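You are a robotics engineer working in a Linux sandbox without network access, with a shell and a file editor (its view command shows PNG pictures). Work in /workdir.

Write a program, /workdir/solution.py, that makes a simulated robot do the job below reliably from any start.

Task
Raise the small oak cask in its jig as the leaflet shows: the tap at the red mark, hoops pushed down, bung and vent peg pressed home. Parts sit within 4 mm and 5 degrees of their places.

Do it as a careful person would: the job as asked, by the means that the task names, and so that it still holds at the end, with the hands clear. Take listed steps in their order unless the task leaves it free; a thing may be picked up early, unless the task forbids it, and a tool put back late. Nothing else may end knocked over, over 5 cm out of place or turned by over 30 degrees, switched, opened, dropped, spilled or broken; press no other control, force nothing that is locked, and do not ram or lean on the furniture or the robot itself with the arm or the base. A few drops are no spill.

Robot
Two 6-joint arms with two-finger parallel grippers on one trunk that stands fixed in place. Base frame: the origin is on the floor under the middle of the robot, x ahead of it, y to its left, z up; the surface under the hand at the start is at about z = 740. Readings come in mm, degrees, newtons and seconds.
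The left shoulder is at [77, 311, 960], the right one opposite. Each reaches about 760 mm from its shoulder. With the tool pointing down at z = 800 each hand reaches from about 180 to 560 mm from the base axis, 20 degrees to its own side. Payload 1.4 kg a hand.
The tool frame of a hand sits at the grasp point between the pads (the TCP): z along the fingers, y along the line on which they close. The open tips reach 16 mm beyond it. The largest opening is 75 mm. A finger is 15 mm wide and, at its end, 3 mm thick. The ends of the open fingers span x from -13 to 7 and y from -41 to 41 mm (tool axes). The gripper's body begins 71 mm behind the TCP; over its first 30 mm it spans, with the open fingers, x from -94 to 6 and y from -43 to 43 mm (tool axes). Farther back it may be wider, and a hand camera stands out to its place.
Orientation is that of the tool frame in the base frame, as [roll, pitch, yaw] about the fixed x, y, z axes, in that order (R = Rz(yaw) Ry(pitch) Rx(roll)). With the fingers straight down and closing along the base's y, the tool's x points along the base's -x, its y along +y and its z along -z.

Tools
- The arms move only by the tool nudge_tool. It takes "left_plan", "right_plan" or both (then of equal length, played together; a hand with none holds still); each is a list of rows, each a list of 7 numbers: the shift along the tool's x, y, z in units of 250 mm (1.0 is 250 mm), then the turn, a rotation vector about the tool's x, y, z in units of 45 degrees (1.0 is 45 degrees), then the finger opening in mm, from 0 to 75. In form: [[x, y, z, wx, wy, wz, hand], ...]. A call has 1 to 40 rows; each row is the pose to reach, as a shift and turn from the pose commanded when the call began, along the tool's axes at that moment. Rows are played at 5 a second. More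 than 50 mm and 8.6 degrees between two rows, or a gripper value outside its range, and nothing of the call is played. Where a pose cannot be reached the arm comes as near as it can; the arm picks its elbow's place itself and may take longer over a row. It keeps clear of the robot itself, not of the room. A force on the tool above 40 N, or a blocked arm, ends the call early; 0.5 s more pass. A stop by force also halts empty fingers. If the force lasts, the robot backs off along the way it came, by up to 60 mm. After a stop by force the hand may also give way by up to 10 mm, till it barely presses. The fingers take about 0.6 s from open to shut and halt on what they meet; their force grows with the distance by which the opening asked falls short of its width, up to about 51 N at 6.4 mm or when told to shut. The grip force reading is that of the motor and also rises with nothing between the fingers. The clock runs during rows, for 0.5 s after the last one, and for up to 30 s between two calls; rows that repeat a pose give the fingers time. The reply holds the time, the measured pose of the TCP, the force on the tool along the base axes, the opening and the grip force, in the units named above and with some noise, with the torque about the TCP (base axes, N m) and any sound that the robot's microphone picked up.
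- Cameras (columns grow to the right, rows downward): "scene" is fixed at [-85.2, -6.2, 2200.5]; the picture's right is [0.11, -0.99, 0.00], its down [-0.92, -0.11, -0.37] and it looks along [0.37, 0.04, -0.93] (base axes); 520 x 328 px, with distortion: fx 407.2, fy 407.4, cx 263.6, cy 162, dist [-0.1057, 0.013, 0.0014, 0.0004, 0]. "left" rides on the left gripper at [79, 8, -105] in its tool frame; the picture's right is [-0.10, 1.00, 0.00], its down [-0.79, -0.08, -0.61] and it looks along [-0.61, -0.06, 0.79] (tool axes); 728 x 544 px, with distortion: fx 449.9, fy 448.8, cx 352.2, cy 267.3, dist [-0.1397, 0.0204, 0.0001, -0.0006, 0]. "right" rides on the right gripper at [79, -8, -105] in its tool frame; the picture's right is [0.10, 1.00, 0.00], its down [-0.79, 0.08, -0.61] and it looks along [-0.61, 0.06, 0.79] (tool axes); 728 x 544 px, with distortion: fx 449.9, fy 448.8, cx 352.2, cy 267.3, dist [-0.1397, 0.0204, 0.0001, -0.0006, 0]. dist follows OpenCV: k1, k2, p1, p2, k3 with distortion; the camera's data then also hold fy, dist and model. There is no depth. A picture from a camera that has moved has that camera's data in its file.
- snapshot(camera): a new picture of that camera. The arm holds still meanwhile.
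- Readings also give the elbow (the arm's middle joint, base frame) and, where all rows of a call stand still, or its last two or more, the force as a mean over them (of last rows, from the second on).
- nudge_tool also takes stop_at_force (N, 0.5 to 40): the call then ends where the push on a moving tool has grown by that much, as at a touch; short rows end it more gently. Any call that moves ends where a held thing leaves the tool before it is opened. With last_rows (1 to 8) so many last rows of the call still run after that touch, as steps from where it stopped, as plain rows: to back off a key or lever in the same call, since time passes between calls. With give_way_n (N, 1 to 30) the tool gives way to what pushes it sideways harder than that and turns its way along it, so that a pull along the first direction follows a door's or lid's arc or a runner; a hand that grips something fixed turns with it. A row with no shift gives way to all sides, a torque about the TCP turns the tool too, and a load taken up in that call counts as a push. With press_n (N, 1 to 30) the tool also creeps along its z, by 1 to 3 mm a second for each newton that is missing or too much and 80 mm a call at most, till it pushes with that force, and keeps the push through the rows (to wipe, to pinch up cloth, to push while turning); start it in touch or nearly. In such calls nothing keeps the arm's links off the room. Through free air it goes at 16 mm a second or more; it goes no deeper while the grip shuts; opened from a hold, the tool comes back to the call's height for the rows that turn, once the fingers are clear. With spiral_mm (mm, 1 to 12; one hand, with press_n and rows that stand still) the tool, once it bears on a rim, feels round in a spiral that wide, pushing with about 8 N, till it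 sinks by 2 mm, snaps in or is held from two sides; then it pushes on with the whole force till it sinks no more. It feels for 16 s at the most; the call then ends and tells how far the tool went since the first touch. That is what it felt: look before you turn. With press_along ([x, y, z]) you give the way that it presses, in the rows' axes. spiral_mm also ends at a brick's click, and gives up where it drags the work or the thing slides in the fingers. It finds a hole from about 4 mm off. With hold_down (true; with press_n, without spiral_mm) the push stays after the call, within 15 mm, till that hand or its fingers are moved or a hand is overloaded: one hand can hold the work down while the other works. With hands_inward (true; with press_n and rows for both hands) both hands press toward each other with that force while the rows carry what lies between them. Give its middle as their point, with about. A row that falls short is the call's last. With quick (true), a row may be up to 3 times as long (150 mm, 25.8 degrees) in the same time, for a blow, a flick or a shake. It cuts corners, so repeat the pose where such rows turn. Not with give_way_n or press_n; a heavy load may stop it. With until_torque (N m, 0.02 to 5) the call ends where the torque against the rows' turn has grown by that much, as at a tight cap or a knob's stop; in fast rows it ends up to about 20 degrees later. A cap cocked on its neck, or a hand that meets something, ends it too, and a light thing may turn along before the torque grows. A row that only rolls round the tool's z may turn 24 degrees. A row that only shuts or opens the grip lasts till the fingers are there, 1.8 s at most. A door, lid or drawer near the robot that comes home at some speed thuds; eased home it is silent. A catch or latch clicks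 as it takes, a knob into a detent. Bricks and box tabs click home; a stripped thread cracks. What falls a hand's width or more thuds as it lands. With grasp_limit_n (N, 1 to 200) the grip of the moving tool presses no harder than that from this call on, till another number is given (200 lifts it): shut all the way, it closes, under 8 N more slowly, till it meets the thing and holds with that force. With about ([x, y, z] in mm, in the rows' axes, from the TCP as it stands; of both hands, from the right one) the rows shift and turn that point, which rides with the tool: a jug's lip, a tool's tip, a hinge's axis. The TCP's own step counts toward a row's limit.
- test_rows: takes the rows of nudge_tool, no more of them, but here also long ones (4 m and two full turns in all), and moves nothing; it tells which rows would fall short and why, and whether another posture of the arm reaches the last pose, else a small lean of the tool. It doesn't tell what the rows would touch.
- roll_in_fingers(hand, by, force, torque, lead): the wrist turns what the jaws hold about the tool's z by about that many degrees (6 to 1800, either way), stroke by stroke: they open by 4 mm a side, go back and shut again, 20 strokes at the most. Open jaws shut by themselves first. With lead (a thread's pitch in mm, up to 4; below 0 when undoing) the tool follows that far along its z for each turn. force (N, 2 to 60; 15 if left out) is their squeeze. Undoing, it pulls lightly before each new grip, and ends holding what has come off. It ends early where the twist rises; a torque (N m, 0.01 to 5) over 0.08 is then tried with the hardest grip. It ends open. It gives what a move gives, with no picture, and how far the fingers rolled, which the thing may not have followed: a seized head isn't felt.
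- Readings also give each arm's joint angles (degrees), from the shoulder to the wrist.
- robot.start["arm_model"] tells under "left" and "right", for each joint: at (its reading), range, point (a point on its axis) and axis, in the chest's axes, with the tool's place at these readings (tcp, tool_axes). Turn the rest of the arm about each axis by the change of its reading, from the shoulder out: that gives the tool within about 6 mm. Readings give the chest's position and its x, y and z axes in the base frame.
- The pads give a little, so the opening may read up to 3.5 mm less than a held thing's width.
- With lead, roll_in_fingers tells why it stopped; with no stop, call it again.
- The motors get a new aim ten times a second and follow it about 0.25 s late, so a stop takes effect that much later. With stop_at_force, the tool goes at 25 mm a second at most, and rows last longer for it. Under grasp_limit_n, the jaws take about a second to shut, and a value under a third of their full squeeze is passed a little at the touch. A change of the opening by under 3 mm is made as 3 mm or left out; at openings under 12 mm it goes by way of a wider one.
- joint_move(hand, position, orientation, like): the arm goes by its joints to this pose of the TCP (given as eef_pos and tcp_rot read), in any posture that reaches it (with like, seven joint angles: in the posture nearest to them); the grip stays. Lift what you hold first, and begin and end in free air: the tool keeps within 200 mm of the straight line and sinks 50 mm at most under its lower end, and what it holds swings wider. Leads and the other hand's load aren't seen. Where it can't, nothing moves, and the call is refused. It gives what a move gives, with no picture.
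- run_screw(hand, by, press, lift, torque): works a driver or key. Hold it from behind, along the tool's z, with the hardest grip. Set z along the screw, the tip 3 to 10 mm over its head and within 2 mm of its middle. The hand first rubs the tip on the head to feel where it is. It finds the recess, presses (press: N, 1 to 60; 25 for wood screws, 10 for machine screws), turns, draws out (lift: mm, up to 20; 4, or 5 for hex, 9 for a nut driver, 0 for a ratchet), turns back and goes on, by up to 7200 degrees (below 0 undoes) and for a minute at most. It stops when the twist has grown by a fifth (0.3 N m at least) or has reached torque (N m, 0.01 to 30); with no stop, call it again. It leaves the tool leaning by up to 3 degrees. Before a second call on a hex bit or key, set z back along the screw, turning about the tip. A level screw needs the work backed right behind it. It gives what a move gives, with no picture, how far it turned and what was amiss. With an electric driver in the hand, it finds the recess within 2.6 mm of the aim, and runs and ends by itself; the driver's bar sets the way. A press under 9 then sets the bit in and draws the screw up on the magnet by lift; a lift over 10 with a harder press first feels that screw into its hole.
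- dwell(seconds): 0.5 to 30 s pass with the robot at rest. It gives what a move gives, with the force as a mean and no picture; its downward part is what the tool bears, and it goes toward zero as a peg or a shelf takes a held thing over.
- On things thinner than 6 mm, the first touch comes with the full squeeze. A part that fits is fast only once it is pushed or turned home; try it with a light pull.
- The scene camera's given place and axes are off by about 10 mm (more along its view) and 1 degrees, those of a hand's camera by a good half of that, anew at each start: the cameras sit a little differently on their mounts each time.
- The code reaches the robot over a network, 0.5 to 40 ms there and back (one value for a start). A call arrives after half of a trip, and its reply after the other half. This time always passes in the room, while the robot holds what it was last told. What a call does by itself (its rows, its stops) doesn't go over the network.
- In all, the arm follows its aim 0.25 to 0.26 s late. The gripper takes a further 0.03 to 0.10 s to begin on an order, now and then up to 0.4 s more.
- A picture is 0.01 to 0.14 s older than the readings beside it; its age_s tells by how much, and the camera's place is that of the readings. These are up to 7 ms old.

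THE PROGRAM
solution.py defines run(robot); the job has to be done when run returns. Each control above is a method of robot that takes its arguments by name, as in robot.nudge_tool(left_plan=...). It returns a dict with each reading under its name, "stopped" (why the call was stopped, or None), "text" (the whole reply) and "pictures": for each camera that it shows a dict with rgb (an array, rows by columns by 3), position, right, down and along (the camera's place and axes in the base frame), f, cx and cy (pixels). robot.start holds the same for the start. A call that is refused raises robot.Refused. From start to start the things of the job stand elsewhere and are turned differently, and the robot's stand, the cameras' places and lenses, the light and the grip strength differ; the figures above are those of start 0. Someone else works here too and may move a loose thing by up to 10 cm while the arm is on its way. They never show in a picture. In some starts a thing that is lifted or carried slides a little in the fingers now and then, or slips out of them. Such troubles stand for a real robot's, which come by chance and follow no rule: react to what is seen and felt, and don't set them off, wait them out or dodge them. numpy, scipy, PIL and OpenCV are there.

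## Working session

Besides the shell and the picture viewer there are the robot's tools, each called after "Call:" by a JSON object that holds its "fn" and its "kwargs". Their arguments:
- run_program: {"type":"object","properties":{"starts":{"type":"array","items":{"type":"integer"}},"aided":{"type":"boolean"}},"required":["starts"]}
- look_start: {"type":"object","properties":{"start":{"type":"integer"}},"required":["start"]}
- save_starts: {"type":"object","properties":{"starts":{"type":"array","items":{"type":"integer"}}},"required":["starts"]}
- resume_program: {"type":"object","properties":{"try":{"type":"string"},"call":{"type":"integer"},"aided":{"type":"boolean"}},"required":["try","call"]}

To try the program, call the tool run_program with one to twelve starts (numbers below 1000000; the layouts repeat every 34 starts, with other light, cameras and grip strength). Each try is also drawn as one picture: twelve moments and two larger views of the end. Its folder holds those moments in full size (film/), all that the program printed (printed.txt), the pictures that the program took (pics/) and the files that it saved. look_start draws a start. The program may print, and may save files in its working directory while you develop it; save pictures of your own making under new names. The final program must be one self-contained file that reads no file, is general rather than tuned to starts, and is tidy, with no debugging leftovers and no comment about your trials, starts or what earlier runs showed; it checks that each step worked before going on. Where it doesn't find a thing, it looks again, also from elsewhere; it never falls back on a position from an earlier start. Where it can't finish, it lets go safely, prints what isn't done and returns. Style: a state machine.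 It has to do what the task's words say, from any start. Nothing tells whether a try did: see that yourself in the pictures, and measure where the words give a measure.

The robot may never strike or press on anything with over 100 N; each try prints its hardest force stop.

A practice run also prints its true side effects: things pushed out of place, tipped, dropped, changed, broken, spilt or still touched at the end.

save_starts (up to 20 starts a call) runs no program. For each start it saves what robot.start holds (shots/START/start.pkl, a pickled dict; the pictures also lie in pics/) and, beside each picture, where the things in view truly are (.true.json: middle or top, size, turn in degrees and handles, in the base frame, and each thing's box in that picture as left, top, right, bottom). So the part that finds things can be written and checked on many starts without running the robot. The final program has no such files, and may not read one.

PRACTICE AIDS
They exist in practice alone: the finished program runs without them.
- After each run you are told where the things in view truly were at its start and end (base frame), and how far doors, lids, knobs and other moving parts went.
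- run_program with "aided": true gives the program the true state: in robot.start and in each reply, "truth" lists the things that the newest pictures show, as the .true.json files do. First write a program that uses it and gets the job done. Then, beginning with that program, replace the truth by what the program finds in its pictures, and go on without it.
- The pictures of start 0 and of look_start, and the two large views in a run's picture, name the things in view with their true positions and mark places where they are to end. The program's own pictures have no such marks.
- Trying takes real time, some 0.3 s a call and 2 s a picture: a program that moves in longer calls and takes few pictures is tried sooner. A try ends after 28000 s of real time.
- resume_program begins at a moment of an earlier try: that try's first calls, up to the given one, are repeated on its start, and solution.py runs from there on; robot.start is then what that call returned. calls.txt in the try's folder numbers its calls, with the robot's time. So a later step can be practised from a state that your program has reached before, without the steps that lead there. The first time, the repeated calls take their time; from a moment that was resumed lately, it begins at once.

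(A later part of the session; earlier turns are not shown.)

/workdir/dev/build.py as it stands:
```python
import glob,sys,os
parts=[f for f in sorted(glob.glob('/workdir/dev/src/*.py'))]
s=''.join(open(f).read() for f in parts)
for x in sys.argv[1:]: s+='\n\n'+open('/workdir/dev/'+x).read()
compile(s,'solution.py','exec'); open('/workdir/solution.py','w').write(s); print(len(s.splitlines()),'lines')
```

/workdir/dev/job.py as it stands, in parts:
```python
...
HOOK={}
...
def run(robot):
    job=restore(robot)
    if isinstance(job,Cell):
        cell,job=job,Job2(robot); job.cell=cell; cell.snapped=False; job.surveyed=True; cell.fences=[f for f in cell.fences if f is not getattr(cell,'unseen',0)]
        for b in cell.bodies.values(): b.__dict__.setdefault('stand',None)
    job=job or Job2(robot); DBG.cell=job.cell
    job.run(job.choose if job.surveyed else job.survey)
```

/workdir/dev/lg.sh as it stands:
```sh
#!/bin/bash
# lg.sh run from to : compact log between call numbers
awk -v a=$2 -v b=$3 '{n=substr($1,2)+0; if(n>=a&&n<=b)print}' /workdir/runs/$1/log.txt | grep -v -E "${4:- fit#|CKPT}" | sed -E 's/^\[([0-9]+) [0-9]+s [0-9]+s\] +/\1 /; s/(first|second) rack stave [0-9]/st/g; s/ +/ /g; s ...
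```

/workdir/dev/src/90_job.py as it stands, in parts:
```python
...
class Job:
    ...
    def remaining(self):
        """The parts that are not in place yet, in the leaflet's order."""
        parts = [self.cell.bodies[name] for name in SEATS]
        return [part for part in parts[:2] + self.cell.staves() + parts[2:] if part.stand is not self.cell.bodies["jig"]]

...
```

```bash
cd /workdir/dev; sed -i "s/job.run(job.choose if job.surveyed else job.survey)/job.run(getattr(job,FIRST) if job.surveyed else job.survey)/; s/^HOOK={}/HOOK={}; FIRST='choose'/" job.py; cat > x1.py <<'E'
FIRST='search'
HOOK['choose']=lambda s: len(s.remaining())<14
E
python build.py dbg.py job.py x1.py; grep -n "^22[5-9] \|^23[0-2] " ../runs/043_start4/calls.txt | head -0; grep CKPT ../runs/043_start4/log.txt | tail -3; wc -l ../runs/043_start4/calls.txt; tail -2 ../runs/043_start4/calls.txt; head -3 ../runs/043_start4/calls.txt; sed -n '314,319p' ../runs/043_start4/calls.txt
```

```text
2725 lines
[260 629s 36s] CKPT choose
[317 765s 55s] CKPT choose
[340 842s 68s] CKPT choose
347 ../runs/043_start4/calls.txt
346 854.3 s nudge_tool
347 855.6 s nudge_tool
1 4.4 s nudge_tool
2 8.2 s nudge_tool
3 12.1 s nudge_tool
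314 759.2 s nudge_tool
315 760.2 s dwell
316 760.2 s snapshot
317 765.2 s dwell
318 773.6 s nudge_tool
319 774.6 s dwell
```

Call:
{"fn": "resume_program", "kwargs": {"try": "043_start4", "call": 317, "aided": true}}

```text
start 4: the program ran to its end; ended at 1246 s after 177 calls; force stops 1, the hardest at 49 N; side effects: none; picture: runs/044_start4/film.png
truly, at the start (base frame, mm): tap stave middle [451.0, -51.0, 821.0], turned -94.0 degrees; oak stave middle [460.0, -104.0, 821.0], turned -94.0 degrees; oak stave middle [456.0, -156.0, 821.0], turned -94.0 degrees; oak stave middle [452.0, -208.0, 821.0], turned -94.0 degrees; oak stave middle [448.0, -260.0, 821.0], turned -94.0 degrees; oak stave middle [420.0, 509.0, 821.0], turned -93.0 degrees; oak stave middle [417.0, 457.0, 821.0], turned -93.0 degrees; oak stave middle [415.0, 405.0, 821.0], turned -93.0 degrees; oak stave middle [411.0, 353.0, 821.0], turned -93.0 degrees; oak stave middle [408.0, 301.0, 821.0], turned -93.0 degrees; iron hoop middle [668.0, 310.0, 750.0], turned -121.0 degrees; iron hoop middle [571.0, 543.0, 750.0], turned -109.0 degrees; copper hoop middle [648.0, -214.0, 748.0], turned -89.0 degrees; cask bottom middle [711.0, 91.0, 751.0], turned -86.0 degrees; cask head middle [578.0, -63.0, 750.0], turned -91.0 degrees; rubber bung middle [427.0, -378.0, 761.0], turned -98.0 degrees
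truly, at the end (base frame, mm): tap stave middle [237.0, 9.0, 756.0], turned -52.0 degrees; oak stave middle [460.0, -104.0, 821.0], turned -94.0 degrees; oak stave middle [456.0, -156.0, 821.0], turned -94.0 degrees; oak stave middle [452.0, -208.0, 821.0], turned -94.0 degrees; oak stave middle [448.0, -260.0, 821.0], turned -94.0 degrees; oak stave middle [420.0, 509.0, 821.0], turned -93.0 degrees; oak stave middle [417.0, 457.0, 821.0], turned -93.0 degrees; oak stave middle [415.0, 405.0, 821.0], turned -93.0 degrees; oak stave middle [411.0, 353.0, 821.0], turned -93.0 degrees; oak stave middle [408.0, 301.0, 821.0], turned -93.0 degrees; iron hoop middle [539.0, 140.0, 765.0], turned -105.0 degrees; iron hoop middle [571.0, 543.0, 750.0], turned -109.0 degrees; copper hoop middle [648.0, -214.0, 748.0], turned -89.0 degrees; cask bottom middle [540.0, 140.0, 780.0], turned 90.0 degrees; cask head middle [578.0, -63.0, 750.0], turned -91.0 degrees; rubber bung middle [427.0, -378.0, 761.0], turned -98.0 degrees
Giving up: the second rack stave 0 cannot be found. Not in place: first rack stave 0, first rack stave 1, first rack stave 2, first rack stave 3, first rack stave 4, second rack stave 0, second rack stave 1, second rack stave 2, second rack stave 3, second rack stave 4, copper hoop, second iron hoop, head, bung, peg.
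END left 15 clock 1245.8
```

```bash
cd /workdir/dev; ./lg.sh 044_start4 0 900 " fit#|CKPT|steer|File|\^\^|~~" 330 | head -70
```

```text
317 RESUME /workdir/runs/043_start4/ckpt_0317.pkl 0.49
317 STATE search
330 stand second rack [452.4 -164.7] -95.23
330 recognise True 3 36 [227.7 34. 751.6] tilt 109.05 z [-0.7 -0.7 -0.3] x [0.2 0.2 -0.9] ('tap stave', array([2., 5., 0.]), -44.0, 110)
331 REPLY nudge_tool None ["left hand out of reach, approached as far as the arm can: row 22 (row 22: the arm would meet the robot's body; short by 7.0 mm and 2.0 degrees)"]
331 watch from [-63.9 74.2 199.8]
334 watch from [-39.9 90.2 181.]
336 recognise True 5 17 [230. 33.9 750.1] tilt 109.36 z [-0.7 -0.7 -0.3] x [0.2 0.2 -0.9] ('tap stave', array([0., 5., 2.]), -44.0, 110)
337 DONE st None ('tap stave', array([0., 5., 2.]), -44.0, 110) ----------
337 STATE hand_over
337 STATE arrange
338 REPLY nudge_tool None ["left hand out of reach, approached as far as the arm can: row 39 (row 39: the arm would meet the robot's body; short by 3.0 mm and 3.0 degrees)"]
339 REPLY nudge_tool None ["left hand out of reach, approached as far as the arm can: row 27 (row 27: the arm would meet the robot's body; short by 3.0 mm and 4.0 degrees)"]
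340 REPLY nudge_tool None ["left hand out of reach, approached as far as the arm can: row 5 (row 5: the arm would meet the robot's body; short by 4.0 mm and 3.0 degrees)"]
343 REPLY nudge_tool None ["left hand out of reach, approached as far as the arm can: row 12 (row 12: the arm would meet the robot's body; short by 6.0 mm and 2.0 degrees)"]
344 REPLY nudge_tool None ["left hand out of reach, approached as far as the arm can: row 1 (row 1: the arm would meet the robot's body; short by 4.0 mm and 3.0 degrees)"]
345 REPLY nudge_tool None ["left hand out of reach, approached as far as the arm can: row 1 (row 1: the arm would meet the robot's body; short by 17.0 mm and 4.0 degrees)"]
346 REPLY nudge_tool None ["left hand out of reach, approached as far as the arm can: row 1 (row 1: the arm would meet the robot's body; short by 11.0 mm and 7.0 degrees)"]
347 REPLY nudge_tool None ["left hand out of reach, approached as far as the arm can: row 1 (row 1: the arm would meet the robot's body; short by 10.0 mm and 3.0 degrees)"]
348 REPLY nudge_tool None ["left hand out of reach, approached as far as the arm can: row 1 (row 1: the arm would meet the robot's body; short by 7.0 mm and 2.0 degrees)"]
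349 REPLY nudge_tool None ["left hand out of reach, approached as far as the arm can: row 1 (row 1: the arm would meet the robot's body; short by 11.0 mm and 3.0 degrees)"]
350 REPLY nudge_tool None ["left hand out of reach, approached as far as the arm can: row 1 (row 1: the arm would meet the robot's body; short by 6.0 mm and 2.0 degrees)"]
351 REPLY nudge_tool None ["left hand out of reach, approached as far as the arm can: row 1 (row 1: the arm would meet the robot's body; short by 8.0 mm and 7.0 degrees)"]
351 shoved to [268.9 56.4 750.1] ('tap stave', array([-39., -17., 2.]), -44.0, 110)
351 STATE search
353 REPLY nudge_tool None ["left hand out of reach, approached as far as the arm can: row 1 (row 1: the arm would meet the robot's body; short by 5.0 mm and 7.0 degrees)"]
355 REPLY nudge_tool None ["left hand out of reach, approached as far as the arm can: row 4 (row 4: the arm would meet the robot's body; short by 19.0 mm and 3.0 degrees)"]
360 REPLY nudge_tool None ["left hand out of reach, approached as far as the arm can: row 2 (row 2: the arm would meet the robot's body; short by 40.0 mm and 5.0 degrees)"]
363 REPLY nudge_tool None ["left hand out of reach, approached as far as the arm can: row 1 (row 1: the arm would meet the robot's body; short by 39.0 mm and 6.0 degrees)"]
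369 recognise True 3 36 [148.6 175.9 762.2] tilt 90.11 z [-0. -1. -0.] x [-1. 0. 0.1] ('tap stave', array([84., -132., -6.]), -75.0, 90)
370 REPLY nudge_tool None ["left hand out of reach, approached as far as the arm can: row 19 (row 19: the arm would meet the robot's body; short by 3.0 mm and 3.0 degrees)"]
370 watch from [99.4 17. 159.9]
373 REPLY nudge_tool None ["left hand out of reach, approached as far as the arm can: row 9 (row 9: the arm would meet the robot's body; short by 13.0 mm and 5.0 degrees)"]
373 watch from [64.3 21.5 86.4]
375 recognise False 5 17 [148.6 175.9 762.2] tilt 90.11 z [-0. -1. -0.] x [-1. 0. 0.1] ('tap stave', array([81., -131., -6.]), -88.0, 90)
376 DONE st None ('tap stave', array([81., -131., -6.]), -88.0, 90) ----------
376 STATE hand_over
376 STATE arrange
377 REPLY nudge_tool stopped in row 5 (left hand): the force on the tool passed its limit at 49 N (the readings are from after the stop); the commanded pose is now the measured one []
377 TROUBLE arrange 6 Trouble('the left arm was stopped in row 5 (left hand): the force on the tool passed its limit at 49 N (the readings are from after the stop); the commanded pose is now the measured one')
377 STATE recover
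379 STATE search
389 recognise True 2 36 [239.7 44.1 763.5] tilt 90.98 z [1. -0. -0.] x [0. 0.1 1.] ('tap stave', array([-16., -7., -7.]), -90.0, 90)
390 REPLY nudge_tool None ["left hand out of reach, approached as far as the arm can: row 22 (row 22: the arm would meet the robot's body; short by 3.0 mm and 1.0 degrees)"]
390 watch from [-71.7 62.5 190.8]
393 watch from [-20.9 168.9 110.8]
395 recognise True 4 17 [223.9 34. 757.] tilt 89.83 z [-1. 0. 0.] x [-0. -0.9 -0.3] ('tap stave', array([0., 3., -1.]), -90.0, 90)
396 DONE st None ('tap stave', array([0., 3., -1.]), -90.0, 90) ----------
396 STATE hand_over
396 STATE arrange
397 REPLY nudge_tool None ["left hand out of reach, approached as far as the arm can: row 6 (row 6: the arm would meet the robot's body; short by 3.0 mm and 1.0 degrees)"]
402 REPLY nudge_tool None ["left hand out of reach, approached as far as the arm can: row 10 (row 10: the arm would meet the robot's body; short by 5.0 mm and 1.0 degrees)"]
403 REPLY nudge_tool None ["left hand out of reach, approached as far as the arm can: row 10 (row 10: the arm would meet the robot's body; short by 9.0 mm and 2.0 degrees)"]
406 shoved to [262.8 56.5 757.] ('tap stave', array([-26., -48., -1.]), -52.0, 90)
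406 STATE search
419 recognise False 3 36 [223.9 34. 757.] tilt 89.83 z [-1. 0. 0.] x [-0. -0.9 -0.3] ('tap stave', array([13., -25., -1.]), -52.0, 90)
436 recognise False 8 36 [223.9 34. 757.] tilt 89.83 z [-1. 0. 0.] x [-0. -0.9 -0.3] ('tap stave', array([13., -25., -1.]), -52.0, 90)
492 recognise False 26 36 [223.9 34. 757.] tilt 89.83 z [-1. 0. 0.] x [-0. -0.9 -0.3] ('tap stave', array([13., -25., -1.]), -52.0, 90)
492 TROUBLE search 8 Trouble('the st cannot be found')
492 STATE give_up
492 STATE finish
494 END ['st', 'st', 'st', 'st', 'st', 'st', 'st', 'st', 'st', 'st', 'copper hoop', 'second iron hoop', 'head', 'bung', 'peg']
```

```bash
cd /workdir/dev; ls; wc -l src/*; cat build.py; cat dbg.py job.py
```

```text
ba1.py
ba2.py
ba3.py
ba4.py
bafinger.py
build.py
ck.py
core.py
dbg.py
dims.py
ed.py
edge0.py
errm.py
errm2.py
exp1.py
exp10.py
exp11.py
exp12.py
exp13.py
exp14.py
exp15.py
exp16.py
exp17.py
exp18.py
exp2.py
exp3.py
exp4.py
exp5.py
exp6.py
exp7.py
exp8.py
exp9.py
f1.py
f2.py
f3.py
fake.py
jigs.pkl
job.py
lay.py
lg.sh
lib0.py
off.py
shapes0.py
sheet.py
show.py
src
src_v1
src_v2
src_v3
src_v4
surv.py
t1.py
t10.py
t11.py
t12.py
t13.py
t14.py
t15.py
t16.py
t17.py
t18.py
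t19.py
t2.py
t20.py
t21.py
t22.py
t23.py
t24.py
t3.py
t4.py
t5.py
t6.py
t7.py
t8.py
t9.py
tc1.pkl
tc2.pkl
tc3.pkl
top.py
vis0.py
world.py
x1.py
   112 src/10_geom.py
   143 src/20_kin.py
   155 src/30_shape.py
    23 src/35_parts.py
    50 src/36_parts.py
   300 src/40_sight.py
   306 src/50_arm.py
   178 src/60_cell.py
   122 src/65_find.py
    65 src/67_survey.py
   136 src/70_grasp.py
   125 src/75_plan.py
   232 src/80_handle.py
    85 src/82_fetch.py
   104 src/85_steps.py
   217 src/87_top.py
    90 src/89_search.py
   130 src/90_job.py
  2573 total
import glob,sys,os
parts=[f for f in sorted(glob.glob('/workdir/dev/src/*.py'))]
s=''.join(open(f).read() for f in parts)
for x in sys.argv[1:]: s+='\n\n'+open('/workdir/dev/'+x).read()
compile(s,'solution.py','exec'); open('/workdir/solution.py','w').write(s); print(len(s.splitlines()),'lines')
# ---- practice only
import pickle as _pk, time as _tm, sys as _sys, traceback as _tb
np.set_printoptions(precision=1,suppress=True,linewidth=200)
DBG=SimpleNamespace(snaps=0,calls=0,fits=[],truth={},t0=_tm.time(),clock=0,log=[])
SHAPES={k:v for k,v in list(globals().items()) if isinstance(v,Shape)}
_LOG=open('log.txt','w')
def P(*a):
    print('[%d %ds %ds]'%(DBG.calls,DBG.clock,_tm.process_time()),*[('%.2f'%x if isinstance(x,(float,np.floating)) else x) for x in a],file=_LOG,flush=True)
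class Rec:
    def __init__(s,r): s._r=r; s.start=r.start; s.Refused=r.Refused; [p.__setitem__('id','000_'+c) for c,p in (r.start.get('pictures') or {}).items()]; DBG.truth=r.start.get('truth',[])
    def __getattr__(s,n):
        f=getattr(s._r,n)
        def g(**k):
            r=f(**k); DBG.calls+=1; DBG.clock=r.get('clock',DBG.clock)
            for c,p in (r.get('pictures') or {}).items(): p['id']='%03d_%s'%(DBG.calls,c); p['k']=DBG.snaps; DBG.snaps+=1
            if r.get('truth'): DBG.truth=r['truth']
            if r.get('stopped') or any(w in r['text'] for w in ('short','heard')): P('REPLY',n,r.get('stopped'),[l for l in r['text'].split('\n') if 'short' in l or not l.startswith(('left','right','chest','clock','stop'))])
            if 'clock' in r and 'left_eef_pos' in r: DBG.last=r
            return r
        return g
_vinit=View.__init__
def _vi(s,picture,at,hand=None):
    _vinit(s,picture,at,hand); s.meta={k:v for k,v in picture.items() if k!='rgb'}
View.__init__=_vi
def _sh(sh):
    for k,v in SHAPES.items():
        if v is sh: return k
    return ('raw',sh.planes,sh.kinds,sh.tubes,sh.edges,sh.corners)
_fit=fit
def fit(views,bodies,scene,loose,coarse=()):
    ids={}; B=[]
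    def ref(b):
        if b not in ids: ids[b]=len(B); B.append([b,b.pose.copy()])
        return ids[b]
    rec=dict(call=DBG.calls,by=_sys._getframe(1).f_code.co_name,views=[(v.meta,v.pose.copy(),v.hand,[ref(b) for b in scene(v)]) for v in views],bodies=[ref(b) for b in bodies])
    key=lambda t:('v',views.index(t)) if isinstance(t,View) else ('b',ref(t))
    rec['loose']=[([key(t) for t in l.seats if not isinstance(t,View) or t in views],l.sigma,l.frame,l in coarse) for l in loose]
    r=_fit(views,bodies,scene,loose,coarse)
    rec['B']=[(b.name,_sh(b.shape),p,b.pose.copy()) for b,p in B]; rec['after']=[v.pose.copy() for v in views]; rec['res']=[vars(r[b]) for b in bodies]
    DBG.fits.append(rec)
    if rec['by'] not in QUIET: P(' fit#%d'%(len(DBG.fits)-1),rec['by'],[v.meta['id'] for v in views][:3],' '.join('%s %.2f/%.2f/%d'%(b.name,r[b].share,r[b].faint,r[b].count) for b in bodies if r[b].count),*[l.state*l.sigma for l in loose[:4]])
    return r
QUIET={'sight_fingers','sight_jig','refine'}
def guarded(f):
    def run(robot):
        try: f(Rec(robot))
        except BaseException as e: _tb.print_exc(file=_LOG); _LOG.flush(); print('CRASH',repr(e))
        _pk.dump((DBG.fits,DBG.log,DBG.snaps),open('fits.pkl','wb'))
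    return run
import io as _io, glob as _gl
def _glob_ids():
    G={k:v for k,v in globals().items() if isinstance(v,(Shape,Pinch,type)) and not k.startswith('_') and getattr(v,'__module__',None)==Shape.__module__}
    G.update({'PIN%d'%i:p for i,p in enumerate(PINCHES.values())}); G.update({'LIE%d'%i:p[0] for i,p in enumerate(LYING_PINCHES.values()) if i>1}); return G
def ckpt(tag,obj,robot):
    G={id(v):k for k,v in _glob_ids().items()}
    class K(_pk.Pickler):
        def persistent_id(s,o): return 'ROBOT' if o is robot else G.get(id(o))
    f=_io.BytesIO(); K(f).dump(obj)
    key=(round(DBG.last['clock'],1),tuple(np.round(DBG.last['left_eef_pos'],1)),tuple(np.round(DBG.last['right_eef_pos'],1)))
    _pk.dump((key,DBG.calls,f.getvalue()),open('ckpt_%04d.pkl'%DBG.calls,'wb')); P('CKPT',tag)
def restore(robot):
    st=robot.start
    if not st.get('clock'): return None
    G=_glob_ids(); best=None
    for f in _gl.glob('/workdir/runs/*/ckpt_*.pkl'):
        key,calls,data=_pk.load(open(f,'rb')); d=abs(key[0]-st['clock'])/20+norm(np.subtract(key[1],st['left_eef_pos']))+norm(np.subtract(key[2],st['right_eef_pos']))
        if best is None or d<best[0]: best=(d,f,calls,data)
    class U(_pk.Unpickler):
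        def persistent_load(s,k): return robot if k=='ROBOT' else G[k]
    DBG.calls=best[2]; DBG.last=st; P('RESUME',best[1],best[0]); return U(_io.BytesIO(best[3])).load()
def truth(name,near=None):
    T=[t for t in DBG.truth if name in t['name']]
    return T if near is None else min(T,key=lambda t:norm(np.subtract(t['centre'],near)),default=None)
def ut(T): return untwist(T)

def _wrap(name,after):
    f=globals()[name]
    def g(*a,**k):
        r=f(*a,**k); after(r,*a,**k); return r
    globals()[name]=g
_off=offset
def _rel(b):
    c=DBG.cell; J=c.bodies['jig'].pose
    if b.shape in (STAVE,TAP_STAVE):
        k=int(norm(apply(J@SLOTS,[FOOT])[:,0]-apply(b.pose,FOOT)).argmin()); return k,_off(J@SLOTS[k],b,FOOT),ut(inv(J@SLOTS[k])@b.pose)[3:]
    T=inv(J)@b.pose; return T[:3,3],np.degrees(T[:2,2]),round(float(heading(T[:,0])),1)
_wrap('bear',lambda r,arm,target,force,point=(0,0,0),*a,**k: P('  bear',np.array(force,float),'->',*_rel(arm.held),'w',arm.width))
_wrap('steer',lambda r,arm,target,point=(0,0,0),*a,**k: P('  steer',_off(target,arm.held,point)))
_wrap('locate',lambda r,cell,views,anchors,body,*a,**k: P('  locate',body.name,r,*(_rel(body) if norm(body.pose[:2,3]-cell.bodies['jig'].pose[:2,3])<60 else ())))
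_wrap('reach_for',lambda r,cell,m: P('  reached',m.body.name,m.arm.hand,'lean %d'%np.degrees(np.arccos(-m.grasp[2,2])).round(),'skew %d'%untwist(m.grasp@inv(m.hold))[5].round(),'err',apply(m.arm.tool(),[0,0,12])-apply(m.body.pose@m.grasp,[0,0,12])))
_wrap('pick',lambda r,cell,m: P('  picked',m.body.name,m.arm.hand,'w',m.arm.width,'q',m.arm.q))
_wrap('watch',lambda r,cell,arm,points,*a,**k: P('  watch from',(arm.tool()@arm.calibration.mount())[:3,3]-points.mean(0)))
_ease=Arm.ease
def _e(s,T,step=4.0,force=None,point=(0,0,0),fade=8,tremor=1.8):
    q0=s.q.copy(); _ease(s,T,step,force,point,fade,tremor)
    DBG.log.append(('ease',DBG.calls,s.hand,q0,s.solve(np.reshape(T,(-1,4,4))[-1])[0],s.q.copy(),s.command.copy(),s.held and s.held.name,force,fade,tremor,s.sag.copy(),s.force.copy()))
Arm.ease=_e
_play=Arm.play
def _p(s,Q):
    A=np.r_[[s.q],Q]; lead=s.lead(Q[-1]).copy(); _play(s,Q); DBG.log.append(('play',s.hand,A[-4:],s.q.copy(),lead,s.held and s.held.name))
Arm.play=_p
DBG.n=('',)
def tr(*n):
    return ' '.join('%s%s/%s'%(t['name'].split()[0],tuple(int(x) for x in t['centre']),t['tilt']) for t in DBG.truth if any(k in t['name'] for k in n))
def tilts():
    d={int(round(((t['yaw']+90)%360)/36))%10:t['tilt'] for t in DBG.truth if 'stave' in t['name'] and norm(np.subtract(t['centre'][:2],DBG.cell.bodies['jig'].pose[:2,3]))<90}
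    return ''.join(str(min(9,int(d[k]))) if k in d else '-' for k in range(10))
def tnear(b):
    t=truth(b.name.split()[-1] if b.name in SEATS else 'stave',b.centre()); return t and (t['name'],(np.array(t['centre'])-b.centre()).round(),t['yaw'],t['tilt'])
_wrap('measure_leans',lambda r,*a:P('  leans',r,tilts()))
_wrap('push_stave',lambda r,cell,*a:P('  pushed',*a))
_wrap('hoop_heights',lambda r,cell,v,h:P('  heights',r,tnear(h)))
_wrap('recognise',lambda r,cell,v,b,g:P('  recognise',r,len(v),len(g),b.centre(),'tilt',tilt(b.pose),'z',b.pose[:3,2],'x',b.pose[:3,0],tnear(b)))
_wrap('follow_stand',lambda r,cell,v,b:P('  stand',b.name,b.pose[:2,3],heading(b.pose[:,0])))
_wrap('shove',lambda r,cell,b,a:P('  shoved to',b.centre(),tnear(b)))
_wrap('work_in',lambda r,arm,*a:P('  work_in',r))
HOOK={}; FIRST='choose'
class Job2(Job):
    def run(s,state):
        while state:
            n=state.__name__; m=s.move
            if n=='choose':
                s.cell.note(s.cell.robot.dwell(seconds=0.5)); ckpt('choose',s,s.cell.robot)
                if m: P('DONE',m.body.name,m.body.stand and m.body.stand.name,tnear(m.body),tilts())
                if 'choose' in HOOK and HOOK['choose'](s): return
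            elif n=='fetch': P('STATE fetch',m.body.name,m.arm.hand,'pinch',STAVE_PINCHES.index(m.pinch) if m.pinch in STAVE_PINCHES else '','lean %d'%np.degrees(np.arccos(-m.grasp[2,2])).round(),'from',slot_of(s.cell,m.body),'slot',getattr(m,'slot',''))
            elif n!='place': P('STATE',n)
            try:
                if n in HOOK and n!='choose': HOOK[n](s)
                state=state()
            except Exception as t:
                s.trouble,s.setbacks=t,s.setbacks+1
                P('TROUBLE',n,s.setbacks,repr(t))
                if not isinstance(t,Trouble): _tb.print_exc(file=_LOG); _LOG.flush()
                state=s.recover if s.setbacks<PATIENCE else s.give_up
        P('END',[p.name for p in s.remaining()] if s.surveyed else 'unsurveyed'); print('END left',len(s.remaining()) if s.surveyed else 'all','clock',DBG.clock)
@guarded
def run(robot):
    job=restore(robot)
    if isinstance(job,Cell):
        cell,job=job,Job2(robot); job.cell=cell; cell.snapped=False; job.surveyed=True; cell.fences=[f for f in cell.fences if f is not getattr(cell,'unseen',0)]
        for b in cell.bodies.values(): b.__dict__.setdefault('stand',None)
    job=job or Job2(robot); DBG.cell=job.cell
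    job.run(getattr(job,FIRST) if job.surveyed else job.survey)
```

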